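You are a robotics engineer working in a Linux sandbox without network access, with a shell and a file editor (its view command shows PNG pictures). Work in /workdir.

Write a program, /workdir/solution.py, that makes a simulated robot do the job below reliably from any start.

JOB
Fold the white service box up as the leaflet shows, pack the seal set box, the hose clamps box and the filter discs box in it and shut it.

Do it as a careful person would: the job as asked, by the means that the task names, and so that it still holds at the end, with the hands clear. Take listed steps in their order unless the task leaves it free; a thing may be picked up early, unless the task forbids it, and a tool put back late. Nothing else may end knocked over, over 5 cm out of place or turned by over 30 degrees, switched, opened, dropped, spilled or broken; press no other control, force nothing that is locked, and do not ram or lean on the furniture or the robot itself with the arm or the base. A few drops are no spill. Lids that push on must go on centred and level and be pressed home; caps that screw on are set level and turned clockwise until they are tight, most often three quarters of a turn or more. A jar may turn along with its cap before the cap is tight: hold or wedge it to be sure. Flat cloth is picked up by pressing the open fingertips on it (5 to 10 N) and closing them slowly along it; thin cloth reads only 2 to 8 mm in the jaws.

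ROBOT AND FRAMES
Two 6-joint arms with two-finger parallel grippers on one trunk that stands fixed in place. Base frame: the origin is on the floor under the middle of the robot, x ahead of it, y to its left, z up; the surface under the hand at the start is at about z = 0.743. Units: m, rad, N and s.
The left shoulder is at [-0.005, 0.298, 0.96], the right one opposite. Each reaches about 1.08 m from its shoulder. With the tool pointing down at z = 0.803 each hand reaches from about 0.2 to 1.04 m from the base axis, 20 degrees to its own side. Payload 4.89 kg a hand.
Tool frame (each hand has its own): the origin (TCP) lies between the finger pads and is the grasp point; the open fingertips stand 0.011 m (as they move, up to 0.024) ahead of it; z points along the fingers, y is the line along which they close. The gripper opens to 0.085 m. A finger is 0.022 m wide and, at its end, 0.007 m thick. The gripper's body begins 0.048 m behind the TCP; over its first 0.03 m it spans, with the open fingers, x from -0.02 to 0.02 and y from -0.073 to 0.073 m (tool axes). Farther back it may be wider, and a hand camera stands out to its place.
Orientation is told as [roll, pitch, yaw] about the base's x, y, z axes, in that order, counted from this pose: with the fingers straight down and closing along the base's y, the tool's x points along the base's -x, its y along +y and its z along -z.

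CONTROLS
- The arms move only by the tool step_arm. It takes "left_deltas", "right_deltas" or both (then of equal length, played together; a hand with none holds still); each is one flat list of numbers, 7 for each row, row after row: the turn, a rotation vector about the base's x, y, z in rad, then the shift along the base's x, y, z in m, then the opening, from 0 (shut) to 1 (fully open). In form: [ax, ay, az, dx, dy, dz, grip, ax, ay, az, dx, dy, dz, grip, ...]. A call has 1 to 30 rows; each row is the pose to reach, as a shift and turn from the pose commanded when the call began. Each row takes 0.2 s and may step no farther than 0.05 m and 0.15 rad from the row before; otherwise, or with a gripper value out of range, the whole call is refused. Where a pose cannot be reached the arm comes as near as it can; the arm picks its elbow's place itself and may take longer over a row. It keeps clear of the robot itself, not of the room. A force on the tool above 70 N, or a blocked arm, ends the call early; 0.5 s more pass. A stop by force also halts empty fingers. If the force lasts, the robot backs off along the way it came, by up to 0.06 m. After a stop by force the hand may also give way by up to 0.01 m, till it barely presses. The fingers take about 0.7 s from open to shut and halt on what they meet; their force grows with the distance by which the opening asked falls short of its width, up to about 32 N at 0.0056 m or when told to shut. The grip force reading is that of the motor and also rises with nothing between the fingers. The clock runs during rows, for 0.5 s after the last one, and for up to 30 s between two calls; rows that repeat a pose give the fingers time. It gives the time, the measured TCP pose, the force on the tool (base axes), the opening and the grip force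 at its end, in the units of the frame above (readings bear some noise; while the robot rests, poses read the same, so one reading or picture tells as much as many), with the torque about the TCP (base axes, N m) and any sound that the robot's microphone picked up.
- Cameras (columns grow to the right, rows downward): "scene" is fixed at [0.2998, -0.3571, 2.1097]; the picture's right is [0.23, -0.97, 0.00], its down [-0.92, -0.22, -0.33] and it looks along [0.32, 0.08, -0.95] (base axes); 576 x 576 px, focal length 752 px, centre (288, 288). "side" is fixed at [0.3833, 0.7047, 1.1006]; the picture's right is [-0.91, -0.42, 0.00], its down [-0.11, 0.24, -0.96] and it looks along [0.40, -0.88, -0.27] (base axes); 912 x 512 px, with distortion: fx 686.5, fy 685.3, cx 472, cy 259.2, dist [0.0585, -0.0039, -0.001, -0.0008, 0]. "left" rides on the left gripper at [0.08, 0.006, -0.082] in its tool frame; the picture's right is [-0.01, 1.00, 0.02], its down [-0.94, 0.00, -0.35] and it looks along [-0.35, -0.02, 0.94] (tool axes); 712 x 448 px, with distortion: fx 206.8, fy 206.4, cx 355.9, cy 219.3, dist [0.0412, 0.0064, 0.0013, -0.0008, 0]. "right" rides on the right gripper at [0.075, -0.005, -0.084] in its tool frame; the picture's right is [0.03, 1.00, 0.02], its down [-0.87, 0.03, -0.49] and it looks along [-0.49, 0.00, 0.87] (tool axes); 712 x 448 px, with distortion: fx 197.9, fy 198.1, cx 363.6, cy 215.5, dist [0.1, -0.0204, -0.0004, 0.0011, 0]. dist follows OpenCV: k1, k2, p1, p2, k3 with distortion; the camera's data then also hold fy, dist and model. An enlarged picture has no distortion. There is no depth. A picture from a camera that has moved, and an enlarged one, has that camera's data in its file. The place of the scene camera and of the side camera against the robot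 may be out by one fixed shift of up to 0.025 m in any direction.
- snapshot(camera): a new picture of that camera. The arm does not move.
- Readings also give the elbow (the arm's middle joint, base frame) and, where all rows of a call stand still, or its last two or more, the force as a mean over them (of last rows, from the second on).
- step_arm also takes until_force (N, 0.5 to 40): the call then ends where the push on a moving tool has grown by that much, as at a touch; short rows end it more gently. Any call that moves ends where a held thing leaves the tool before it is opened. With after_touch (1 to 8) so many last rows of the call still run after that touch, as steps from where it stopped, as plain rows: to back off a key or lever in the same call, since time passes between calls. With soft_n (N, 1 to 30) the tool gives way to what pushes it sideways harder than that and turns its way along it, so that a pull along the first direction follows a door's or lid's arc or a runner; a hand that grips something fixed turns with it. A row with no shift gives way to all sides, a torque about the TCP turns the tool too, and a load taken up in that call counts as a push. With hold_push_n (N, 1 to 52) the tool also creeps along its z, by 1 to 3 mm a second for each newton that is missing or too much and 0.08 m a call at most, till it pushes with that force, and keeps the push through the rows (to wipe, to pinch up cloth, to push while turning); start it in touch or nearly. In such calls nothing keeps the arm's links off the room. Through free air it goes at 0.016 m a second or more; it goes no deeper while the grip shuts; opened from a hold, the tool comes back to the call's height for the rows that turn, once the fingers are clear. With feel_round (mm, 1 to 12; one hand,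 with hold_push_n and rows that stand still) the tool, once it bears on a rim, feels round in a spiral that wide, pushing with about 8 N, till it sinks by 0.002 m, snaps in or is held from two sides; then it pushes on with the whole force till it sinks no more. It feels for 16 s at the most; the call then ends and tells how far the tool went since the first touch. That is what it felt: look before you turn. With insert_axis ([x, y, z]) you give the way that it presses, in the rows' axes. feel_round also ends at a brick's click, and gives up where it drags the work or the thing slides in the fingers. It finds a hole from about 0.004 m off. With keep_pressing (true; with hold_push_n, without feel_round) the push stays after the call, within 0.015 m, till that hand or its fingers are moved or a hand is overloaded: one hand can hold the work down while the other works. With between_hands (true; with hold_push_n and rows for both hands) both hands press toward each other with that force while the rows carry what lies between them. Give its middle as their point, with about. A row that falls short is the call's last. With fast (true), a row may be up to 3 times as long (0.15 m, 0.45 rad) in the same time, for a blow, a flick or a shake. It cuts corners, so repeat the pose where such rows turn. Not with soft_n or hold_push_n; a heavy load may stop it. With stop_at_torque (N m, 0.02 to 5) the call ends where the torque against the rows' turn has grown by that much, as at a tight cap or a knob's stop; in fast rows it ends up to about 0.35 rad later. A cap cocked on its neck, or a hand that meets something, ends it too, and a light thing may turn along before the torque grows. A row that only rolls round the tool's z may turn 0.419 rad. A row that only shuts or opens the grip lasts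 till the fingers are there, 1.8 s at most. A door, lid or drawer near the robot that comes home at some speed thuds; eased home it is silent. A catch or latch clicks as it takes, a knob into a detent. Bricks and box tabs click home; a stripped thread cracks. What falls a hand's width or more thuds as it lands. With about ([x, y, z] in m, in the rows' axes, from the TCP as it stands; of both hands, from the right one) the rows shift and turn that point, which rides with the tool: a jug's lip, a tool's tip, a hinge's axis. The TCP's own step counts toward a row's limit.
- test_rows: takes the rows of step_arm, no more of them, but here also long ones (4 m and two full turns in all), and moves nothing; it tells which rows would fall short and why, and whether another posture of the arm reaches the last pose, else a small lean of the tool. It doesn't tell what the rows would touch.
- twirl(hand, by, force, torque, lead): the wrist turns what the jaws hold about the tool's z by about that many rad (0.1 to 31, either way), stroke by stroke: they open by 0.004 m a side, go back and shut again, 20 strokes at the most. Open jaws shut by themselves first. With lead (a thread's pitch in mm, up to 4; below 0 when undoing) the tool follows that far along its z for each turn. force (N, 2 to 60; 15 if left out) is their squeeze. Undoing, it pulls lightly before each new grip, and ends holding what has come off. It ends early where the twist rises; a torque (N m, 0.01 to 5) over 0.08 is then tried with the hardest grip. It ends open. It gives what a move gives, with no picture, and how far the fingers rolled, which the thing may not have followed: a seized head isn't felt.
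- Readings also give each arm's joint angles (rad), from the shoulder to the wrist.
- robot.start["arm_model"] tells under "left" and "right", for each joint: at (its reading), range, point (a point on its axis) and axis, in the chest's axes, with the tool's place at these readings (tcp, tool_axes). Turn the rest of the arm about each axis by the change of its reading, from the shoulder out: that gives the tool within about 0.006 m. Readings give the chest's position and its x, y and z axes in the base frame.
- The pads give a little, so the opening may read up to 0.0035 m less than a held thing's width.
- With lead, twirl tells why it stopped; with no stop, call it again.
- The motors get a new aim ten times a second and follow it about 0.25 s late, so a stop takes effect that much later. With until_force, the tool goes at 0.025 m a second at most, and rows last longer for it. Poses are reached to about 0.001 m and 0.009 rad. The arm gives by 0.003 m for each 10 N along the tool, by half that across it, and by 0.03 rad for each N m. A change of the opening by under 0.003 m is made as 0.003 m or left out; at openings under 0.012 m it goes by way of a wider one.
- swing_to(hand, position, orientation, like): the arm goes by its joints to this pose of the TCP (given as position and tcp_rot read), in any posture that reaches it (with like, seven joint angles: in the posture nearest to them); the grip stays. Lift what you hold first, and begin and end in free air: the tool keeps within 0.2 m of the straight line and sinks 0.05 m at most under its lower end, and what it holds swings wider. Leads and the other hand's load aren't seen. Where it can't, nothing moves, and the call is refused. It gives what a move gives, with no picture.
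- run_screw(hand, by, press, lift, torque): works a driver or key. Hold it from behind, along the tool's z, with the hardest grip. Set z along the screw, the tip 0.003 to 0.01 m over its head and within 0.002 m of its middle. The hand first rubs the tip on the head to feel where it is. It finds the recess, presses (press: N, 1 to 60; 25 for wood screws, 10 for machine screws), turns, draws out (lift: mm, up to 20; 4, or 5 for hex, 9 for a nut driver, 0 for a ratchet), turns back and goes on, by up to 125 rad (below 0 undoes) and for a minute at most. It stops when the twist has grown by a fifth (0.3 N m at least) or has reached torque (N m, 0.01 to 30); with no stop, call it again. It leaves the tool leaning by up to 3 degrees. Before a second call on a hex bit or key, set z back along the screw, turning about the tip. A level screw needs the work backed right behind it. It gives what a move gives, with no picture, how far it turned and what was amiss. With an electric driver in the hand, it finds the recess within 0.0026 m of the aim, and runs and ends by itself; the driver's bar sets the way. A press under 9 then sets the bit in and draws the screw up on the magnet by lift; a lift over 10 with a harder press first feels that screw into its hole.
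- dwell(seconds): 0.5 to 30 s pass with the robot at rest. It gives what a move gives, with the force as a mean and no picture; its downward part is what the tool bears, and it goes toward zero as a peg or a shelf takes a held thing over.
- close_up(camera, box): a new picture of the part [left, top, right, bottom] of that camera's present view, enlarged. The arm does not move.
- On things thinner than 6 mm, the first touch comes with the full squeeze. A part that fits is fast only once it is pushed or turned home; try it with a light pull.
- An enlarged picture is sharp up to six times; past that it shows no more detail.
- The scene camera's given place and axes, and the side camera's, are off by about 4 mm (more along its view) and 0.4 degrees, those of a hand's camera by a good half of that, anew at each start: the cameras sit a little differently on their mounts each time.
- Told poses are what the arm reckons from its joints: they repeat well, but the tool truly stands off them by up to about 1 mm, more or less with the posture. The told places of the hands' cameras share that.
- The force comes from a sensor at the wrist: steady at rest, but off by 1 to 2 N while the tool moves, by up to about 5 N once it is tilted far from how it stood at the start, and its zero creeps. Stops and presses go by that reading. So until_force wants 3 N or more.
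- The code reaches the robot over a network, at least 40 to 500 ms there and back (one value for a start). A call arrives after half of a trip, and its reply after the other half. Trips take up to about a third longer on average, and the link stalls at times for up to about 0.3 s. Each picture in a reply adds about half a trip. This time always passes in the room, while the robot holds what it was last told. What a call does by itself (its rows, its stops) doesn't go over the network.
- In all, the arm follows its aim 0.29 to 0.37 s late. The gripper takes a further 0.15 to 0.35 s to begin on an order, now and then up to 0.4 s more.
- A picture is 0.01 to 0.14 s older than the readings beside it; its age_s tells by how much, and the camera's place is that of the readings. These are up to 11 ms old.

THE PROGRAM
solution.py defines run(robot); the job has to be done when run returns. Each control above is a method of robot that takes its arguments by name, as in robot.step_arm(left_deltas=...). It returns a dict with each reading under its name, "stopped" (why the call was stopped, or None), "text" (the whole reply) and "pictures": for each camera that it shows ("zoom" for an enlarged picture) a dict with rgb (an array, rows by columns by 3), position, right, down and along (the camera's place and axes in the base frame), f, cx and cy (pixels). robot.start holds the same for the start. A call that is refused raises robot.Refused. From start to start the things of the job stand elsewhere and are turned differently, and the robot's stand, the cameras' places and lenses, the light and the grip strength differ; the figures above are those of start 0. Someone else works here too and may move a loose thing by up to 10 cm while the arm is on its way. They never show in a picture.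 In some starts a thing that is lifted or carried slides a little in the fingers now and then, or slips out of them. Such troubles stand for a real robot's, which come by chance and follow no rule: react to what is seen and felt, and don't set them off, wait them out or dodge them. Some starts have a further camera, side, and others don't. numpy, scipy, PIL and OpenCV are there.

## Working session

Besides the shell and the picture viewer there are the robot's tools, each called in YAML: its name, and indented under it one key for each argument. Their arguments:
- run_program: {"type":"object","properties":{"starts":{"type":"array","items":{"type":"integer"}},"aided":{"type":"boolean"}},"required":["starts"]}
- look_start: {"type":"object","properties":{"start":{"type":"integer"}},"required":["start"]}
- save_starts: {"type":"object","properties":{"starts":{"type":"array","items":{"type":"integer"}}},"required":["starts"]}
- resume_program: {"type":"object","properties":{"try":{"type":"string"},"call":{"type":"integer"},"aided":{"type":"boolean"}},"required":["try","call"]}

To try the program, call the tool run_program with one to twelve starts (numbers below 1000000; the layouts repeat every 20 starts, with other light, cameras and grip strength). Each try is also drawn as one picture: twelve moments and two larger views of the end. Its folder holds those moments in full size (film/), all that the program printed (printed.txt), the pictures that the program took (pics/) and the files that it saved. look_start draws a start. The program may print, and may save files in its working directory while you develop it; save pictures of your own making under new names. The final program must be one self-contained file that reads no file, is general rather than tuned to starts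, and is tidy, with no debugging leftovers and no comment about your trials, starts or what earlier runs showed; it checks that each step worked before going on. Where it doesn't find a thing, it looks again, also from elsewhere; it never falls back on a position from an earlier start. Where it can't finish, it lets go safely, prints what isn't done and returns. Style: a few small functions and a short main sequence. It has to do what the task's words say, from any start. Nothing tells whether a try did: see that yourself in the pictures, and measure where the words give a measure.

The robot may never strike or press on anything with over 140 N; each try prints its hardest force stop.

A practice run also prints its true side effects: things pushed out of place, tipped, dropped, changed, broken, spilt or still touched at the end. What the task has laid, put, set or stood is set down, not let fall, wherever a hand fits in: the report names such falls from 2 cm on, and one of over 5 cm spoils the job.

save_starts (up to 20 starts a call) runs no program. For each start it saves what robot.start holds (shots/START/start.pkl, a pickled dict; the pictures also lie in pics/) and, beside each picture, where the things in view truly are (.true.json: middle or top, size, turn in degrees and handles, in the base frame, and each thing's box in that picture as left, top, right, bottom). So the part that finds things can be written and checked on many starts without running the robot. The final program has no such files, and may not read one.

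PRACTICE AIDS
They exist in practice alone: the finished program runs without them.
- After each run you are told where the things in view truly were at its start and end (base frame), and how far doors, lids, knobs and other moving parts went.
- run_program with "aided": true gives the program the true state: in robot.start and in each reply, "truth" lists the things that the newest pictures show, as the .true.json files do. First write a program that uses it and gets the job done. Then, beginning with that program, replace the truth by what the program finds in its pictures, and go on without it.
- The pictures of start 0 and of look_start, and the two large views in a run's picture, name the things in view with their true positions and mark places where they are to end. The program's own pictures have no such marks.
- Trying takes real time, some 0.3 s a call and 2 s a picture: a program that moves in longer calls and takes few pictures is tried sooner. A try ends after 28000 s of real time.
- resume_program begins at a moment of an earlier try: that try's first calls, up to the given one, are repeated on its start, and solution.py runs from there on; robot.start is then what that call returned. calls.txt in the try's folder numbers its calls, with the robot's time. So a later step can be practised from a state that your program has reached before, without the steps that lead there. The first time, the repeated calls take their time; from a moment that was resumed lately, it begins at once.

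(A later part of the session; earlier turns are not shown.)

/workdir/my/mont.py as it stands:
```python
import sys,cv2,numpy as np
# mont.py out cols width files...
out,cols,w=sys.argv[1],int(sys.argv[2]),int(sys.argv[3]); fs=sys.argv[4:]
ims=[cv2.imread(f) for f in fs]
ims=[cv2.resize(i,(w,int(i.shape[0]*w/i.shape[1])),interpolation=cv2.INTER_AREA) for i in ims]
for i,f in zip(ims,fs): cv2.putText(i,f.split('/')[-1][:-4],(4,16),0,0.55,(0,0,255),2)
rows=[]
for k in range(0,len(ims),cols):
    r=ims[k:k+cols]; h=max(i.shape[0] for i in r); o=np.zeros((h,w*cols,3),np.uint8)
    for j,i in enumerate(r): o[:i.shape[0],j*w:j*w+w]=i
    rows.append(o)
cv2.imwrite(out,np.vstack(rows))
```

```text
truly, at the end (base frame, m): white service box middle [0.615, -0.047, 0.741], turned 36.0 degrees; seal set box middle [0.58, -0.072, 0.752], turned -54.0 degrees; white service box inside top [0.614, -0.046, 0.743], turned 36.0 degrees; hose clamps box middle [0.615, -0.004, 0.752], turned 36.0 degrees; filter discs box middle [0.649, -0.053, 0.752], turned -144.0 degrees; white service box lid middle [0.611, -0.042, 0.804], turned to 93.7 degrees (shut 90.0, open 0.0); white service box back wall middle [0.569, 0.015, 0.774], turned to 88.4 degrees (shut 90.0, open 0.0); white service box left back ear middle [0.523, -0.026, 0.774], turned to 92.4 degrees (shut 90.0, open 0.0); white service box right back ear middle [0.623, 0.047, 0.774], turned to 92.4 degrees (shut 90.0, open 0.0); white service box wall top middle [0.659, -0.106, 0.806], turned to 91.6 degrees (shut 90.0, open 0.0); white service box left lid wing middle [0.544, -0.095, 0.779], turned to 93.8 degrees (shut 90.0, open 0.0); white service box right lid wing middle [0.681, 0.007, 0.779], turned to 94.1 degrees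 (shut 90.0, open 0.0); white service box left side middle [0.542, -0.102, 0.774], turned to 89.8 degrees (shut 90.0, open 0.0); white service box right side middle [0.689, 0.007, 0.774], turned to 89.8 degrees (shut 90.0, open 0.0); white service box front wall middle [0.661, -0.109, 0.774], turned to 89.6 degrees (shut 90.0, open 0.0); white service box lid flap middle [0.654, -0.1, 0.773], turned to 86.2 degrees (shut 90.0, open 0.0)
truly, parts that move: white service box right lid wing turns from 90 (shut) to 0 (open) degrees: 0 at the start, 0 to 160.1 on the way, 94.1 at the end; white service box lid turns from 90 (shut) to 0 (open) degrees: -0 at the start, -0.7 to 93.7 on the way, 93.7 at the end; white service box back wall turns from 90 (shut) to 0 (open) degrees: -0 at the start, -0 to 90.5 on the way, 88.4 at the end; white service box right back ear turns from 90 (shut) to 0 (open) degrees: 0 at the start, -41.8 to 160.9 on the way, 92.4 at the end; white service box lid flap turns from 90 (shut) to 0 (open) degrees: -0 at the start, -0 to 114.2 on the way, 86.2 at the end; white service box right side turns from 90 (shut) to 0 (open) degrees: -0 at the start, -0 to 150.5 on the way, 89.8 at the end; white service box left lid wing turns from 90 (shut) to 0 (open) degrees: 0 at the start, 0 to 159.5 on the way, 93.8 at the end; white service box left back ear turns from 90 (shut) to 0 (open) degrees: 0 at the start, -43.3 to 159.7 on the way, 92.4 at the end
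The box is folded, packed and shut.

start 148: the program ran to its end; ended at 1341 s after 479 calls; force stops 0; side effects: none; picture: runs/110_start148/film.png
truly, at the start (base frame, m): white service box middle [0.539, 0.133, 0.749], turned -5.0 degrees; seal set box middle [0.786, -0.253, 0.756], turned -58.0 degrees; white service box inside top [0.539, 0.135, 0.75], turned -5.0 degrees; hose clamps box middle [0.549, -0.241, 0.756], turned -34.0 degrees; filter discs box middle [0.758, -0.083, 0.756], turned 95.0 degrees; white service box right back ear middle [0.672, 0.224, 0.749], turned to 0.0 degrees (shut 90.0, open 0.0); white service box right side middle [0.663, 0.122, 0.749], turned to -0.0 degrees (shut 90.0, open 0.0); white service box back wall middle [0.549, 0.242, 0.749], turned to -0.0 degrees (shut 90.0, open 0.0); white service box right lid wing middle [0.67, 0.339, 0.749], turned to 0.0 degrees (shut 90.0, open 0.0); white service box lid middle [0.558, 0.346, 0.749], turned to -0.0 degrees (shut 90.0, open 0.0); white service box right front ear middle [0.653, 0.02, 0.749], turned to -0.0 degrees (shut 90.0, open 0.0); white service box front wall middle [0.529, 0.025, 0.749], turned to -0.0 degrees (shut 90.0, open 0.0); leaflet middle [0.916, 0.033, 0.88], turned 98.0 degrees; white service box left back ear middle [0.425, 0.247, 0.749], turned to 0.0 degrees (shut 90.0, open 0.0); white service box inner wall middle [0.523, -0.046, 0.749], turned to -0.0 degrees (shut 90.0, open 0.0); white service box wall top middle [0.526, -0.011, 0.749], turned to -0.0 degrees (shut 90.0, open 0.0)
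truly, at the end (base frame, m): white service box middle [0.516, 0.146, 0.749], turned -4.0 degrees; seal set box middle [0.473, 0.149, 0.759], turned -94.0 degrees; white service box inside top [0.516, 0.148, 0.75], turned -4.0 degrees; hose clamps box middle [0.547, 0.173, 0.759], turned -5.0 degrees; filter discs box middle [0.539, 0.12, 0.759], turned -95.0 degrees; white service box lid middle [0.516, 0.153, 0.811], turned to 93.4 degrees (shut 90.0, open 0.0); white service box back wall middle [0.522, 0.223, 0.781], turned to 88.7 degrees (shut 90.0, open 0.0); white service box left back ear middle [0.459, 0.224, 0.781], turned to 89.5 degrees (shut 90.0, open 0.0); white service box right back ear middle [0.583, 0.214, 0.781], turned to 90.4 degrees (shut 90.0, open 0.0); white service box left lid wing middle [0.431, 0.157, 0.786], turned to 94.7 degrees (shut 90.0, open 0.0); white service box wall top middle [0.51, 0.073, 0.814], turned to 89.7 degrees (shut 90.0, open 0.0); white service box right lid wing middle [0.601, 0.143, 0.786], turned to 94.4 degrees (shut 90.0, open 0.0); white service box left side middle [0.424, 0.153, 0.781], turned to 89.5 degrees (shut 90.0, open 0.0); white service box right side middle [0.607, 0.139, 0.781], turned to 89.6 degrees (shut 90.0, open 0.0); white service box lid flap middle [0.511, 0.081, 0.781], turned to 86.6 degrees (shut 90.0, open 0.0); white service box front wall middle [0.51, 0.07, 0.781], turned to 89.6 degrees (shut 90.0, open 0.0)
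truly, parts that move: white service box right back ear turns from 90 (shut) to 0 (open) degrees: 0 at the start, -31.2 to 160.6 on the way, 90.4 at the end; white service box right side turns from 90 (shut) to 0 (open) degrees: -0 at the start, -0 to 148 on the way, 89.6 at the end; white service box back wall turns from 90 (shut) to 0 (open) degrees: -0 at the start, -0 to 90.5 on the way, 88.7 at the end; white service box right lid wing turns from 90 (shut) to 0 (open) degrees: 0 at the start, 0 to 160.3 on the way, 94.4 at the end; white service box lid turns from 90 (shut) to 0 (open) degrees: -0 at the start, -0.8 to 93.4 on the way, 93.4 at the end; white service box right front ear turns from 90 (shut) to 0 (open) degrees: -0 at the start, -31.3 to 161.4 on the way, 89.6 at the end; white service box front wall turns from 90 (shut) to 0 (open) degrees: -0 at the start, -0 to 90.5 on the way, 89.6 at the end; white service box left back ear turns from 90 (shut) to 0 (open) degrees: 0 at the start, -45.3 to 159.4 on the way, 89.5 at the end
The box is folded, packed and shut.

start 149: the program ran to its end; ended at 1235 s after 494 calls; force stops 0; side effects: none; picture: runs/110_start149/film.png
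truly, at the start (base frame, m): white service box middle [0.594, -0.075, 0.737], turned 18.0 degrees; seal set box middle [0.674, -0.408, 0.743], turned 143.0 degrees; white service box inside top [0.594, -0.073, 0.738], turned 18.0 degrees; hose clamps box middle [0.573, -0.41, 0.745], turned 176.0 degrees; filter discs box middle [0.475, -0.319, 0.744], turned 139.0 degrees; white service box back wall middle [0.561, 0.029, 0.737], turned to -0.0 degrees (shut 90.0, open 0.0); white service box lid middle [0.529, 0.128, 0.737], turned to -0.0 degrees (shut 90.0, open 0.0); white service box left back ear middle [0.445, -0.015, 0.737], turned to 0.0 degrees (shut 90.0, open 0.0); white service box right back ear middle [0.681, 0.061, 0.737], turned to 0.0 degrees (shut 90.0, open 0.0); white service box left lid wing middle [0.421, 0.097, 0.737], turned to 0.0 degrees (shut 90.0, open 0.0); white service box right lid wing middle [0.634, 0.166, 0.737], turned to 0.0 degrees (shut 90.0, open 0.0); white service box left side middle [0.476, -0.113, 0.737], turned to 0.0 degrees (shut 90.0, open 0.0); white service box right side middle [0.712, -0.037, 0.737], turned to -0.0 degrees (shut 90.0, open 0.0); white service box lid flap middle [0.498, 0.223, 0.737], turned to -0.0 degrees (shut 90.0, open 0.0); white service box front wall middle [0.628, -0.179, 0.737], turned to -0.0 degrees (shut 90.0, open 0.0); white service box left front ear middle [0.508, -0.211, 0.737], turned to -0.0 degrees (shut 90.0, open 0.0)
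truly, at the end (base frame, m): white service box middle [0.575, 0.068, 0.737], turned -12.0 degrees; seal set box middle [0.523, 0.082, 0.746], turned -102.0 degrees; white service box inside top [0.575, 0.07, 0.738], turned -12.0 degrees; hose clamps box middle [0.609, 0.098, 0.748], turned 168.0 degrees; filter discs box middle [0.593, 0.04, 0.747], turned -102.0 degrees; white service box lid middle [0.576, 0.075, 0.799], turned to 93.6 degrees (shut 90.0, open 0.0); white service box back wall middle [0.591, 0.144, 0.769], turned to 88.3 degrees (shut 90.0, open 0.0); white service box right back ear middle [0.651, 0.126, 0.769], turned to 90.9 degrees (shut 90.0, open 0.0); white service box left back ear middle [0.53, 0.152, 0.769], turned to 91.1 degrees (shut 90.0, open 0.0); white service box right lid wing middle [0.659, 0.055, 0.775], turned to 95.3 degrees (shut 90.0, open 0.0); white service box left lid wing middle [0.493, 0.09, 0.775], turned to 95.7 degrees (shut 90.0, open 0.0); white service box wall top middle [0.559, -0.004, 0.802], turned to 90.3 degrees (shut 90.0, open 0.0); white service box right side middle [0.665, 0.049, 0.769], turned to 89.7 degrees (shut 90.0, open 0.0); white service box left side middle [0.486, 0.088, 0.769], turned to 90.2 degrees (shut 90.0, open 0.0); white service box lid flap middle [0.561, 0.005, 0.769], turned to 86.3 degrees (shut 90.0, open 0.0); white service box inner wall middle [0.56, 0.0, 0.769], turned to 89.0 degrees (shut 90.0, open 0.0)
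truly, parts that move: white service box back wall turns from 90 (shut) to 0 (open) degrees: -0 at the start, -0 to 90.4 on the way, 88.3 at the end; white service box lid turns from 90 (shut) to 0 (open) degrees: -0 at the start, -0 to 93.6 on the way, 93.6 at the end; white service box left back ear turns from 90 (shut) to 0 (open) degrees: 0 at the start, -39.1 to 159 on the way, 91.1 at the end; white service box right back ear turns from 90 (shut) to 0 (open) degrees: 0 at the start, -32.2 to 161.2 on the way, 90.9 at the end; white service box left lid wing turns from 90 (shut) to 0 (open) degrees: 0 at the start, 0 to 163.1 on the way, 95.7 at the end; white service box right lid wing turns from 90 (shut) to 0 (open) degrees: 0 at the start, 0 to 162.2 on the way, 95.3 at the end; white service box left side turns from 90 (shut) to 0 (open) degrees: 0 at the start, 0 to 149.8 on the way, 90.2 at the end; white service box right side turns from 90 (shut) to 0 (open) degrees: -0 at the start, -0 to 148.2 on the way, 89.7 at the end
The box is folded, packed and shut.

start 155: the program ran to its end; ended at 1422 s after 548 calls; force stops 0; side effects: none; picture: runs/110_start155/film.png
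truly, at the start (base frame, m): white service box middle [0.576, 0.096, 0.733], turned 158.0 degrees; seal set box middle [0.482, -0.33, 0.74], turned -141.0 degrees; white service box inside top [0.576, 0.095, 0.734], turned 158.0 degrees; hose clamps box middle [0.524, -0.446, 0.74], turned 78.0 degrees; filter discs box middle [0.652, -0.414, 0.74], turned 48.0 degrees; white service box left side middle [0.691, 0.049, 0.733], turned to -0.0 degrees (shut 90.0, open 0.0); white service box left back ear middle [0.652, -0.046, 0.733], turned to 0.0 degrees (shut 90.0, open 0.0); white service box back wall middle [0.535, -0.005, 0.733], turned to -0.0 degrees (shut 90.0, open 0.0); white service box left front ear middle [0.73, 0.144, 0.733], turned to -0.0 degrees (shut 90.0, open 0.0); white service box front wall middle [0.618, 0.197, 0.733], turned to -0.0 degrees (shut 90.0, open 0.0); white service box left lid wing middle [0.598, -0.147, 0.733], turned to 0.0 degrees (shut 90.0, open 0.0); white service box lid middle [0.496, -0.101, 0.733], turned to 0.0 degrees (shut 90.0, open 0.0); white service box wall top middle [0.631, 0.231, 0.733], turned to -0.0 degrees (shut 90.0, open 0.0); white service box right side middle [0.461, 0.143, 0.733], turned to -0.0 degrees (shut 90.0, open 0.0); white service box right back ear middle [0.423, 0.048, 0.733], turned to 0.0 degrees (shut 90.0, open 0.0); white service box inner wall middle [0.645, 0.263, 0.733], turned to -0.0 degrees (shut 90.0, open 0.0)
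truly, at the end (base frame, m): white service box middle [0.538, 0.223, 0.733], turned -178.0 degrees; seal set box middle [0.488, 0.222, 0.743], turned 92.0 degrees; white service box inside top [0.538, 0.221, 0.734], turned -178.0 degrees; hose clamps box middle [0.568, 0.192, 0.743], turned -178.0 degrees; filter discs box middle [0.562, 0.251, 0.743], turned 1.0 degrees; white service box lid middle [0.538, 0.216, 0.795], turned to 93.8 degrees (shut 90.0, open 0.0); white service box back wall middle [0.541, 0.145, 0.765], turned to 88.3 degrees (shut 90.0, open 0.0); white service box left back ear middle [0.603, 0.153, 0.765], turned to 91.5 degrees (shut 90.0, open 0.0); white service box right back ear middle [0.479, 0.148, 0.765], turned to 91.6 degrees (shut 90.0, open 0.0); white service box left lid wing middle [0.623, 0.222, 0.77], turned to 94.4 degrees (shut 90.0, open 0.0); white service box right lid wing middle [0.453, 0.215, 0.77], turned to 94.3 degrees (shut 90.0, open 0.0); white service box wall top middle [0.535, 0.296, 0.798], turned to 92.3 degrees (shut 90.0, open 0.0); white service box left side middle [0.629, 0.226, 0.765], turned to 89.8 degrees (shut 90.0, open 0.0); white service box right side middle [0.446, 0.219, 0.765], turned to 90.0 degrees (shut 90.0, open 0.0); white service box lid flap middle [0.535, 0.288, 0.765], turned to 86.2 degrees (shut 90.0, open 0.0); white service box inner wall middle [0.535, 0.292, 0.765], turned to 87.1 degrees (shut 90.0, open 0.0)
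truly, parts that move: white service box left side turns from 90 (shut) to 0 (open) degrees: -0 at the start, -0 to 150 on the way, 89.8 at the end; white service box left back ear turns from 90 (shut) to 0 (open) degrees: 0 at the start, -39.9 to 159.3 on the way, 91.5 at the end; white service box back wall turns from 90 (shut) to 0 (open) degrees: -0 at the start, -0 to 90.5 on the way, 88.3 at the end; white service box left front ear turns from 90 (shut) to 0 (open) degrees: -0 at the start, -40 to 159 on the way, 89.6 at the end; white service box front wall turns from 90 (shut) to 0 (open) degrees: -0 at the start, -0 to 90.4 on the way, 89.6 at the end; white service box left lid wing turns from 90 (shut) to 0 (open) degrees: 0 at the start, 0 to 160.5 on the way, 94.4 at the end; white service box lid turns from 90 (shut) to 0 (open) degrees: 0 at the start, -0.5 to 93.8 on the way, 93.8 at the end; white service box wall top turns from 90 (shut) to 0 (open) degrees: -0 at the start, -0 to 97 on the way, 92.3 at the end
The box is folded, packed and shut.

start 173: the program ran to its end; ended at 1266 s after 513 calls; force stops 0; side effects: none; picture: runs/110_start173/film.png
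truly, at the start (base frame, m): white service box middle [0.744, 0.125, 0.732], turned -2.0 degrees; seal set box middle [0.673, -0.241, 0.74], turned -151.0 degrees; white service box inside top [0.744, 0.127, 0.733], turned -2.0 degrees; hose clamps box middle [0.9, -0.269, 0.739], turned -39.0 degrees; filter discs box middle [0.767, -0.209, 0.739], turned 77.0 degrees; white service box left side middle [0.62, 0.129, 0.732], turned to -0.0 degrees (shut 90.0, open 0.0); white service box left front ear middle [0.617, 0.026, 0.732], turned to -0.0 degrees (shut 90.0, open 0.0); white service box left back ear middle [0.623, 0.231, 0.732], turned to 0.0 degrees (shut 90.0, open 0.0); white service box front wall middle [0.741, 0.016, 0.732], turned to -0.0 degrees (shut 90.0, open 0.0); white service box back wall middle [0.747, 0.234, 0.732], turned to -0.0 degrees (shut 90.0, open 0.0); white service box left lid wing middle [0.638, 0.345, 0.732], turned to 0.0 degrees (shut 90.0, open 0.0); white service box wall top middle [0.739, -0.02, 0.732], turned to -0.0 degrees (shut 90.0, open 0.0); white service box inner wall middle [0.738, -0.055, 0.732], turned to -0.0 degrees (shut 90.0, open 0.0); white service box lid middle [0.75, 0.338, 0.732], turned to -0.0 degrees (shut 90.0, open 0.0); white service box right side middle [0.868, 0.122, 0.732], turned to -0.0 degrees (shut 90.0, open 0.0); white service box right front ear middle [0.865, 0.019, 0.732], turned to -0.0 degrees (shut 90.0, open 0.0)
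truly, at the end (base frame, m): white service box middle [0.648, 0.101, 0.732], turned -6.0 degrees; seal set box middle [0.594, 0.109, 0.743], turned -96.0 degrees; white service box inside top [0.648, 0.102, 0.733], turned -6.0 degrees; hose clamps box middle [0.677, 0.133, 0.742], turned -6.0 degrees; filter discs box middle [0.668, 0.074, 0.742], turned -96.0 degrees; white service box lid middle [0.648, 0.108, 0.794], turned to 93.6 degrees (shut 90.0, open 0.0); white service box back wall middle [0.656, 0.178, 0.764], turned to 88.2 degrees (shut 90.0, open 0.0); white service box left back ear middle [0.593, 0.18, 0.764], turned to 89.7 degrees (shut 90.0, open 0.0); white service box right back ear middle [0.717, 0.167, 0.764], turned to 89.7 degrees (shut 90.0, open 0.0); white service box left lid wing middle [0.563, 0.114, 0.77], turned to 94.6 degrees (shut 90.0, open 0.0); white service box right lid wing middle [0.733, 0.096, 0.77], turned to 94.6 degrees (shut 90.0, open 0.0); white service box wall top middle [0.64, 0.028, 0.797], turned to 91.4 degrees (shut 90.0, open 0.0); white service box left side middle [0.556, 0.11, 0.764], turned to 89.9 degrees (shut 90.0, open 0.0); white service box right side middle [0.739, 0.091, 0.764], turned to 89.6 degrees (shut 90.0, open 0.0); white service box lid flap middle [0.641, 0.036, 0.764], turned to 86.3 degrees (shut 90.0, open 0.0); white service box inner wall middle [0.64, 0.031, 0.764], turned to 88.0 degrees (shut 90.0, open 0.0)
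truly, parts that move: white service box left side turns from 90 (shut) to 0 (open) degrees: -0 at the start, -0 to 150.8 on the way, 89.9 at the end; white service box left front ear turns from 90 (shut) to 0 (open) degrees: -0 at the start, -43.4 to 159.6 on the way, 89.6 at the end; white service box left back ear turns from 90 (shut) to 0 (open) degrees: 0 at the start, -43.3 to 159.6 on the way, 89.7 at the end; white service box front wall turns from 90 (shut) to 0 (open) degrees: -0 at the start, -0 to 90.4 on the way, 89.6 at the end; white service box back wall turns from 90 (shut) to 0 (open) degrees: -0 at the start, -0 to 90.4 on the way, 88.2 at the end; white service box left lid wing turns from 90 (shut) to 0 (open) degrees: 0 at the start, 0 to 161.3 on the way, 94.6 at the end; white service box wall top turns from 90 (shut) to 0 (open) degrees: -0 at the start, -0 to 96.7 on the way, 91.4 at the end; white service box inner wall turns from 90 (shut) to 0 (open) degrees: -0 at the start, -0 to 110.1 on the way, 88 at the end
The box is folded, packed and shut.
```

```bash
cd /workdir && cmp solution.py keep/final_110.py && echo same && ls runs | tail -15 && python3 my/mont.py my/a.png 4 480 $(for d in runs/110_*; do ls $d/film/*.png | tail -1; done)
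```

```text
same
106_start133
107_start133
108_start135
108_start153
109_start133
110_start142
110_start143
110_start144
110_start145
110_start146
110_start147
110_start148
110_start149
110_start155
110_start173
```

```bash
cd /workdir && sed -n 1,480p solution.py
```

```text
"""Folds the white service box as its leaflet shows, packs the three small boxes in it and shuts it.

One hand pins the card while the other bends a panel past its place, to which it springs back. After each step a
hand's camera finds the box anew and measures the fold. Lengths are in mm, angles in degrees, forces in N.
"""
import re
import warnings
from contextlib import suppress
from itertools import product

import cv2
import numpy as np
from scipy import ndimage, optimize
from scipy.spatial.transform import Rotation

HANDS = ('left', 'right')
POINTING_DOWN = np.diag([-1.0, 1.0, -1.0])
X, Y, Z = np.eye(3)
FULL_GAP = 85.0
PARTED = 24.0
HALF_FINGER = 11.0
ARM_BASE = {'left': np.array([60, 420, 960]), 'right': np.array([60, -420, 960])}
TABLE_WIDTH = 1200
ROUGH_LEVEL = 743
MOST_ROLL = 165


class Failed(Exception):
    """A step that could not be done."""


def sin(degrees):
    return np.sin(np.radians(degrees))


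def cos(degrees):
    return np.cos(np.radians(degrees))


def unit(vector):
    return np.asarray(vector, float) / np.linalg.norm(vector)


def turn(axis, degrees):
    return Rotation.from_rotvec(unit(axis) * np.radians(degrees)).as_matrix()


def other(hand):
    return HANDS[hand == 'left']


def finger_length(gap):
    """How far the fingertips stand ahead of the TCP at this opening."""
    return np.sqrt(57.5 ** 2 - (gap / 2 - 6) ** 2) - 33.2


class Pose:
    """A hand's pose in the base frame: the point between the fingertips, the tool's axes, the opening."""

    def __init__(self, tip, axes, gap):
        self.tip, self.axes, self.gap = np.asarray(tip, float), axes, gap
        self.tcp = self.tip - axes[:, 2] * finger_length(gap)
        self.wrist = self.tcp - axes[:, 2] * 242

    def shifted(self, by):
        return Pose(self.tip + by, self.axes, self.gap)

    def opened(self, gap):
        return Pose(self.tip, self.axes, gap)

    def jaws(self, gap):
        """The pose that only the jaws' moving leads to."""
        return Pose(self.tcp + self.axes[:, 2] * finger_length(gap), self.axes, gap)

    def way_to(self, goal, step):
        """Poses along the straight way to the goal, one for each row."""
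        spin = Rotation.from_matrix(goal.axes @ self.axes.T).as_rotvec()
        angle = np.linalg.norm(spin)
        length = np.linalg.norm(goal.tip - self.tip) + abs(finger_length(goal.gap) - finger_length(self.gap))
        rows = int(np.ceil(max(1, length / step, angle / 0.13) - 0.05))
        return [Pose(self.tip + (goal.tip - self.tip) * t, Rotation.from_rotvec(spin * t).as_matrix() @ self.axes,
                     self.gap + (goal.gap - self.gap) * t) for t in np.arange(1, rows + 1) / rows]

    def way_through(self, goals, step):
        poses = [self]
        for goal in goals:
            poses += poses[-1].way_to(goal, step)
        return poses[1:]


def forearm(hand, pose):
    """The forearm's end when its hand has this pose, and the direction across the plane in which the arm bends."""
    inward = 1 if hand == 'right' else -1
    x, y, _ = pose.wrist - ARM_BASE[hand]
    aside = turn(Z, np.degrees(np.arctan2(y, x) - inward * np.arcsin(min(1, 134 / np.hypot(x, y))))) @ Y
    return pose.wrist - 127 * inward * aside - 100 * unit(np.cross(pose.axes[:, 2], aside)), aside


def spare_reach(hand, pose):
    """How much nearer to its base and how much farther from it the arm could hold this pose."""
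    return (np.hypot(*(pose.wrist - ARM_BASE[hand])[:2]) - 275,
            810 - np.linalg.norm(forearm(hand, pose)[0] - ARM_BASE[hand]))


def roll(hand, pose):
    """The angle of the arm's last joint at this pose."""
    x, y, _ = forearm(hand, pose)[1] @ pose.axes
    return np.degrees(np.arctan2(x, y))


class Rig:
    """The robot, with its last reading, the poses that its hands were told and the clicks that it has heard."""

    def __init__(self, robot):
        self.robot, self.reading, self.table, self.clicks = robot, robot.start, None, 0
        self.trim = {hand: np.zeros(6) for hand in HANDS}
        self.told = {hand: self.measured(hand) for hand in HANDS}

    def note(self, reply):
        self.reading = reply
        self.clicks += sum(sounds.count('click') for sounds in re.findall('heard: .*', reply['text']))

    def measured(self, hand):
        axes = Rotation.from_euler('xyz', self.reading[hand + '_tcp_rot']).as_matrix() @ POINTING_DOWN
        gap = float(np.clip(1000 * self.reading[hand + '_width'], 0, FULL_GAP))
        return Pose(1000 * np.array(self.reading[hand + '_position']) + axes[:, 2] * finger_length(gap), axes, gap)

    def force(self, hand):
        return np.array(self.reading.get(hand + '_mean force', self.reading[hand + '_ft_force']))

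    def room(self, pose):
        """How far the right forearm stays clear of the ledge over the table's right end when its hand has this pose."""
        end, aside = forearm('right', pose)
        reach = end - ARM_BASE['right']
        rise = np.degrees(np.arccos(min(1, (reach @ reach + 425 ** 2 - 392 ** 2) / 850 / np.linalg.norm(reach))))
        elbow = ARM_BASE['right'] + turn(aside, -rise) @ unit(reach) * 425
        _, along, height = self.table.local(np.vstack([np.linspace(end, elbow, 14), end - 20 * aside])).T
        inside = along + TABLE_WIDTH
        from_ledge = np.hypot((inside - 125).clip(0), (np.abs(height - 377) - 30).clip(0))
        return min(from_ledge.min(), inside[height < 377].min(initial=np.inf)) - 75

    def rows(self, hand, poses):
        start = self.told[hand]
        if hand == 'right' and self.table and min(map(self.room, poses)) < min(-5, self.room(start) - 5):
            raise Failed('the right arm would come too near the wall')
        return [float(number) for pose in poses for number in (
            *Rotation.from_matrix(pose.axes @ start.axes.T).as_rotvec(),
            *(pose.tcp - start.tcp) / 1000, np.clip(pose.gap / FULL_GAP, 0, 1))]

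    def follow(self, ways, **options):
        """Takes hands through their poses together, one for each row; tells whether an awaited touch ended that."""
        while any(ways.values()):
            self.note(self.robot.step_arm(
                **{hand + '_deltas': self.rows(hand, way[:30]) for hand, way in ways.items()}, **options))
            text = self.reading['text']
            row = re.search(r'stopped in row (\d+)', text)
            done = int(row[1]) if row else 30
            self.told.update({hand: way[:done][-1] for hand, way in ways.items()})
            ways = {hand: way[done:] for hand, way in ways.items()}
            if self.reading['stopped'] or 'short by' in text:
                meant, self.told = self.told, {hand: self.measured(hand).jaws(self.told[hand].gap) for hand in HANDS}
                if self.reading['stopped'] and 'until_force' in options:
                    return True
                if 'left the tool' not in text:
                    raise Failed(self.reading['stopped'] or 'a pose is out of reach')
                # A stop also makes the hand that pins the card give way.
                for hand in set(HANDS) - set(ways):
                    self.move(hand, meant[hand], step=3)
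        return False

    def move(self, hand, *goals, step=40, **options):
        return self.follow({hand: self.told[hand].way_through(goals, step)}, **options)

    def wait(self, seconds):
        self.note(self.robot.dwell(seconds=seconds))


class Box:
    """The box's frame: origin on the table under the floor's middle, x away from the robot, y toward the lid."""

    def __init__(self, origin, heading, folds=()):
        self.folds = dict(folds)
        self.place(origin, heading)

    def place(self, origin, heading):
        self.origin, self.heading = np.array(origin, float), heading
        to_lid = turn(Z, heading) @ Y
        away = np.cross(to_lid, Z) * np.sign(to_lid[1])
        self.axes = np.column_stack([away, to_lid, Z])
        self.lid_hand, self.front_hand = HANDS if to_lid[1] > 0 else HANDS[::-1]

    def world(self, points):
        return self.origin + np.asarray(points, float) @ self.axes.T

    def local(self, points):
        return (np.asarray(points, float) - self.origin) @ self.axes

    def side_of(self, hand):
        """The direction in which this hand's arm lies."""
        return Y if hand == self.lid_hand else -Y

    def pose(self, tip, up=Z, camera=-X, gap=0):
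        """The pose with the fingertips at tip, the wrist toward up and the hand's camera toward camera."""
        along, across = -self.axes @ unit(up), self.axes @ camera
        across = unit(across - along * (across @ along))
        return Pose(self.world(tip), np.column_stack([across, np.cross(along, across), along]), gap)


def leaning(toward, degrees):
    return Z * cos(degrees) + toward * sin(degrees)



# Blends of log red, green and blue that tell card from wood; shadows hardly change the second.
PALENESS, GREYNESS = [-0.4, 0, 1], [-0.8, 0, 1]


def both_halves(*corners):
    return [*corners, *[(-x, y) for x, y in corners[::-1]]]


def cutting_plan():
    """Each panel's parent and its corners on the flat blank; its crease runs from the last corner to the first."""
    tab = [(68, -210.5), (66, -213.5), (34, -213.5), (32, -210.5)]
    panels = {
        'floor': (None, both_halves((91.5, 76.5), (91.5, -76.5))),
        'front': ('floor', both_halves((92.5, -76.5), (92.5, -141.7))),
        'top': ('front', both_halves((88.5, -141.7), (88.5, -148.5))),
        'inner': ('top', both_halves((88.5, -148.5), (85.5, -210.5), *tab)),
        'back': (None, both_halves((91.5, 76.5), (91.5, 141.5))),
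        'lid': ('back', both_halves((87.5, 141.5), (87.5, 284))),
        'flap': ('lid', both_halves((82, 284), (70.5, 341)))}
    wing = [(87.5, 148.5), (98, 151), (110, 158.5), (122, 173), (133, 190), (143, 210), (143, 256.5), (87.5, 278)]
    ear = [(94, 73.5), (94, 133), (144, 133), (154, 113), (154, 73.5)]
    for side in (1, -1):
        panels['side', side] = 'floor', np.multiply([(91.5, -73.5), (156, -73.5), (156, 73.5), (91.5, 73.5)], (side, 1))
        panels['wing', side] = 'lid', np.multiply(wing, (side, 1))
        for end in (1, -1):
            panels['ear', side, end] = ('side', side), np.multiply(ear, (side, end))
    panels = {name: Panel(*panel) for name, panel in panels.items()}
    for child in panels.values():
        if child.parent:
            parent = panels[child.parent]
            cut = ~child.covers(parent.edge)
            parent.edge, parent.outward = parent.edge[cut], parent.outward[cut]
    return panels


class Panel:
    """A panel of the blank, with points along its crease and its cut edges."""

    def __init__(self, parent, corners):
        corners = np.column_stack([corners, np.full(len(corners), 1.5)])
        along = lambda a, b: np.linspace(a, b, int(np.linalg.norm(b - a) / 5) + 2)[1:-1]
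        self.parent, self.hinge = parent, corners[0]
        sense = np.sign(np.cross(corners[-1] - corners[0], corners.mean(0) - corners[0])[2])
        self.axis = unit(corners[-1] - corners[0]) * sense
        self.crease = along(corners[0], corners[-1])
        self.edge, self.outward = np.zeros((2, 0, 3))
        for a, b in zip(corners, corners[1:]):
            self.edge = np.vstack([self.edge, along(a, b)])
            self.outward = np.vstack([self.outward, 0 * along(a, b) + np.cross(Z, unit(b - a)) * sense])
        area = cv2.fillPoly(np.zeros((800, 800), np.uint8), [np.int32(corners[:, :2] + 400.5)], 1)
        self.area = cv2.dilate(area, np.ones((5, 5)))

    def covers(self, points):
        columns, rows = np.clip(points[:, :2] + 400.5, 0, 799).astype(int).T
        return self.area[rows, columns] > 0

    def outline(self, eye, with_crease):
        """Points on the outline of the face that the eye sees, and the directions across it in the picture."""
        def across(points, outward):
            normals = np.cross(np.cross(Z, outward), eye - points) * np.sign(eye[2] - 1.5)
            return normals / np.linalg.norm(normals, axis=1, keepdims=True)

        edge = self.edge + Z * 1.5 * np.tanh(2 * unit(eye - self.hinge)[2])
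        if not with_crease:
            return edge, across(edge, self.outward)
        bulge = across(self.crease, np.cross(self.axis, Z))
        return np.vstack([edge, self.crease + 1.3 * bulge]), np.vstack([across(edge, self.outward), bulge])


PANELS = cutting_plan()
OUTLINE, OUTWARD = (np.vstack([getattr(panel, part) for panel in PANELS.values()]) for part in ('edge', 'outward'))


def folded(folds):
    """For each panel, the turn and the shift that take it from the flat blank to its place."""
    places = {None: (np.eye(3), np.zeros(3))}
    for name, panel in PANELS.items():
        axes, shift = places[panel.parent]
        own = turn(panel.axis, folds.get(name, 0))
        places[name] = axes @ own, shift + axes @ (panel.hinge - own @ panel.hinge)
    return places


def hand_spheres(pose, with_camera):
    """Spheres that wrap a hand: their middles and radii."""
    half = pose.gap / 2
    parts = [(0, 0, 115, 46), (0, 0, 170, 55), (0, 0, 250, 75)] + [(80, 0, 120, 35)] * with_camera
    for side in (1, -1):
        parts += [(0, side * (half + 4), 8, 17), (0, side * (half + 5), 30, 18),
                  (0, side * (0.8 * half + 20), 58, 26), (0, side * (0.3 * half + 40), 90, 32)]
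    parts = np.array(parts)
    return pose.tip + (parts[:, :3] * [1, 1, -1]) @ pose.axes.T, parts[:, 3]


class View:
    """A picture with its camera, and the hands that stand in its way."""

    def __init__(self, rig, camera, picture):
        self.camera, self.picture = camera, picture
        self.logs = np.log(cv2.GaussianBlur(picture['rgb'].astype(np.float32), (0, 0), 0.7) + 12)
        self.position = 1000 * np.array(picture['position'], float)
        self.axes = np.column_stack([picture[name] for name in ('right', 'down', 'along')])
        self.correct(rig.trim.get(camera, np.zeros(6)))
        spheres = [hand_spheres(rig.measured(hand), hand != camera) for hand in HANDS]
        self.middles, self.radii = (np.concatenate(part) for part in zip(*spheres))

    def correct(self, trim):
        """Shifts and turns the camera, in its own axes."""
        self.position = self.position + self.axes @ trim[:3]
        self.axes = self.axes @ Rotation.from_rotvec(trim[3:]).as_matrix()

    def pixels(self, points):
        picture, seen = self.picture, (points - self.position) @ self.axes
        x, y = np.moveaxis(seen[..., :2] / np.maximum(seen[..., 2:], 1), -1, 0)
        k1, k2, p1, p2, k3 = picture.get('dist', np.zeros(5))
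        r = np.minimum(x * x + y * y, 4)
        bend = 1 + r * (k1 + r * (k2 + r * k3))
        x, y = x * bend + 2 * p1 * x * y + p2 * (r + 2 * x * x), y * bend + 2 * p2 * x * y + p1 * (r + 2 * y * y)
        return (np.where(r < 4, picture['cx'] + picture['f'] * x - 0.5, -9),
                picture['cy'] + picture.get('fy', picture['f']) * y - 0.5)

    def colours(self, points):
        """The logarithms of red, green and blue at these places; not a number where they are out of sight."""
        columns, rows = self.pixels(points)
        colours = np.stack([ndimage.map_coordinates(self.logs[..., k], [rows, columns], order=1, cval=np.nan)
                            for k in range(3)], -1)
        rays, middles = points - self.position, self.middles - self.position
        lengths = np.linalg.norm(rays, axis=-1, keepdims=True)
        along = rays / lengths @ middles.T
        hidden = (along > 0) & (along < lengths + self.radii) & ((middles ** 2).sum(1) - along ** 2 < self.radii ** 2)
        colours[hidden.any(-1)] = np.nan
        return colours


def edges_in_sight(view, box, folds, names=PANELS):
    """Points on these panels' outlines that no panel hides, and the directions across them in the picture."""
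    places, eye = folded(folds), box.local(view.position)
    eyes = {name: (eye - shift) @ axes for name, (axes, shift) in places.items()}
    points, across = [], []
    for name in names:
        panel, (axes, shift) = PANELS[name], places[name]
        bends_away = panel.parent and (eyes[name][2] > 1.5) != (eyes[panel.parent][2] > 1.5)
        edge, normals = panel.outline(eyes[name], bends_away)
        points.append(edge @ axes.T + shift)
        across.append(normals @ axes.T)
    points, across = np.vstack(points), np.vstack(across)
    clear = np.ones(len(points), bool)
    for name, panel in PANELS.items():
        axes, shift = places[name]
        starts, end = (points - shift) @ axes, eyes[name]
        share = (1.5 - starts[:, 2]) / (end[2] - starts[:, 2] + 1e-9)
        clear &= ~((share > 0.002) & (share < 1) & panel.covers(starts + (end - starts) * share[:, None]))
    return box.world(points[clear]), across[clear] @ box.axes.T


def edge_strength(view, points, across, offsets):
    """How much darker or browner it gets across the edge points, at these offsets from them."""
    pixel = np.linalg.norm(points - view.position, axis=1)[:, None, None] / view.picture['f']
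    places, half = points[:, None] + across[:, None] * offsets[:, None], across[:, None] * np.maximum(pixel * 1.2, 0.8)
    inside, outside = view.colours(places - half), view.colours(places + half)
    pale, dull = np.exp(2.3 * inside @ PALENESS), np.exp(2.3 * outside @ PALENESS)
    return np.maximum((pale - dull) / np.fmax.reduce(pale, 1, keepdims=True) / 2.3, (inside - outside) @ GREYNESS * 0.7)


def edge_equations(view, box, reach):
    """For each edge point found in the picture: how the box's and the camera's moving shift it, and its offset."""
    points, across = edges_in_sight(view, box, box.folds)
    offsets = np.linspace(-reach, reach, 41)
    strength = edge_strength(view, points, across, offsets)
    seen = np.isfinite(strength).all(1)
    points, across, strength = points[seen], across[seen], strength[seen]
    best = np.argmax(strength * (1 - 0.3 * (offsets / reach) ** 2), axis=1)
    found = (strength.max(1) > 0.04) & (best > 0) & (best < 40)
    by_box = np.column_stack([across, np.cross(points - box.origin, across)[:, 2]])
    by_camera = -np.hstack([across @ view.axes, np.cross(points - view.position, across) @ view.axes])
    rows = np.hstack([by_box, *[by_camera * (view.camera == hand) for hand in HANDS]])
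    return rows[found], offsets[best][found], len(points)


def align(rig, box, views, reaches=(10, 6, 3, 3), height=0.0, cameras=0.0):
    """Fits the box's place to the edges in the views; tells the share of the edge points in sight that agree."""
    freedom = np.array([30, 30, height, 0.2, *np.tile(np.repeat([0.3, 0.0005], 3), 2) * cameras])
    moved = np.zeros(16)
    for reach in reaches:
        rows, offsets, counts = zip(*[edge_equations(view, box, reach) for view in views])
        rows, offsets, change = np.vstack(rows) * freedom, np.concatenate(offsets), np.zeros(16)
        for _ in range(8):
            weighted = rows.T / (1 + ((offsets - rows @ change) * 4 / reach) ** 2) ** 2
            change = np.linalg.solve(weighted @ rows + np.eye(16), weighted @ offsets - moved)
        moved, step = moved + change, change * freedom
        box.place(box.origin + step[:3], box.heading + np.degrees(step[3]))
        for hand, trim in zip(HANDS, step[4:].reshape(2, 6)):
            rig.trim[hand] = rig.trim[hand] + trim
            for view in views:
                view.correct(trim * (view.camera == hand))
    return np.sum(np.abs(offsets - rows @ change) < 1.5) / max(sum(counts), 40)


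def family(name):
    """A panel and those that hang on it."""
    return [name, *[member for child, panel in PANELS.items() if panel.parent == name for member in family(child)]]


def agreement(view, box, folds, names):
    """How well the picture shows the edges of these panels where these folds put them, from 0 to 1."""
    strength = edge_strength(view, *edges_in_sight(view, box, folds, names), np.array([-1.2, 0, 1.2]))
    strength = np.tanh(strength.clip(0).mean(1) / 0.1)
    return np.nansum(strength) / (np.isfinite(strength).sum() + 12)


def measure_fold(views, box, name, before):
    """The angle of a panel's crease that fits the pictures best, about between its former and its expected one."""
    names, expected = [name] if name[0] == 'side' else family(name), box.folds[name]
    angles = np.arange(max(min(before, expected) - 20, -42 if name[0] == 'ear' else 0), max(before, expected) + 22, 2)
    fits = np.mean([[agreement(view, box, {**box.folds, name: angle}, names) for angle in angles] for view in views], 0)
    fits += 0.06 * np.exp(-((angles - expected) / 15) ** 2)
    near = np.abs(angles - angles[fits.argmax()]) < 7
    return np.average(angles[near], weights=(fits[near] - 0.8 * fits.max()).clip(0))


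def level_grid(frame, xs, ys, z=0):
    return frame.world(np.stack(np.broadcast_arrays(xs[:, None], ys[None, :], z), -1))


def slopes_of(values):
    """The direction in which the values rise, nearly a unit long at any clear edge."""
    slopes = np.stack(np.gradient(ndimage.gaussian_filter(values, 0.8, radius=1)), -1)
    return slopes / (np.linalg.norm(slopes, axis=-1, keepdims=True) + 0.045)


def likeliest_blank(view, level, cell=6):
    """The place at which the flat blank's outline matches the picture best."""
    xs, ys = np.arange(-100, 1320, cell), np.arange(-760, 760, cell)
    slopes = np.float32(np.nan_to_num(slopes_of(view.colours(level_grid(Box([0, 0, level], 0), xs, ys, 3)) @ PALENESS)))
    half, best = 354 // cell, (-np.inf,)
    for heading in range(-180, 180, 2):
        points, outward = (part @ turn(Z, heading).T for part in (OUTLINE, OUTWARD))
        pattern = np.zeros((2 * half + 1, 2 * half + 1, 2), np.float32)
        np.add.at(pattern, tuple(np.rint(points[:, :2] / cell + half).astype(int).T), -outward[:, :2])
        _, score, _, (column, row) = cv2.minMaxLoc(cv2.matchTemplate(slopes, pattern, cv2.TM_CCORR))
        best = max(best, (score, xs[row + half], ys[column + half], heading))
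    return Box([*best[1:3], level], best[3])


def woodenness(view, box, points):
    """1 where these places have the hue of the table around the flat blank, 0 where they have the card's."""
    hue = lambda places: view.colours(places) @ [[1, 0], [-1, 1], [0, -1]]
    rim = OUTLINE + OUTWARD * 25
    card = np.nanmedian(hue(box.world(rim * [0.4, 0.8, 2])), axis=0)
    around = hue(box.world(rim)) - card
    wood = np.nanmedian(around[around.sum(1) > np.nanpercentile(around.sum(1), 60)], axis=0)
    return (hue(points) - card) @ wood / (wood @ wood)


class Table(Box):
    """The table's frame, with its origin at the near left corner, and a map of the large things at its back."""

    def chart(self, box, views):
        grid = level_grid(self, np.arange(0, 700, 5), -np.arange(0, TABLE_WIDTH, 5))
        taken = (np.nanmean([woodenness(view, box, grid) for view in views], 0) < 0.55) & ~under_blank(box, grid)
        taken[:60] = False
        large = ndimage.binary_opening(ndimage.uniform_filter(taken * 1.0, 5) > 0.5, iterations=8)
        taken = np.logical_or.accumulate(ndimage.binary_dilation(large, iterations=8, mask=ndimage.binary_opening(taken)))
        self.distances = 5 * ndimage.distance_transform_edt(~taken)

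    def free(self, points):
        """How far these points lie from the things at the back."""
```

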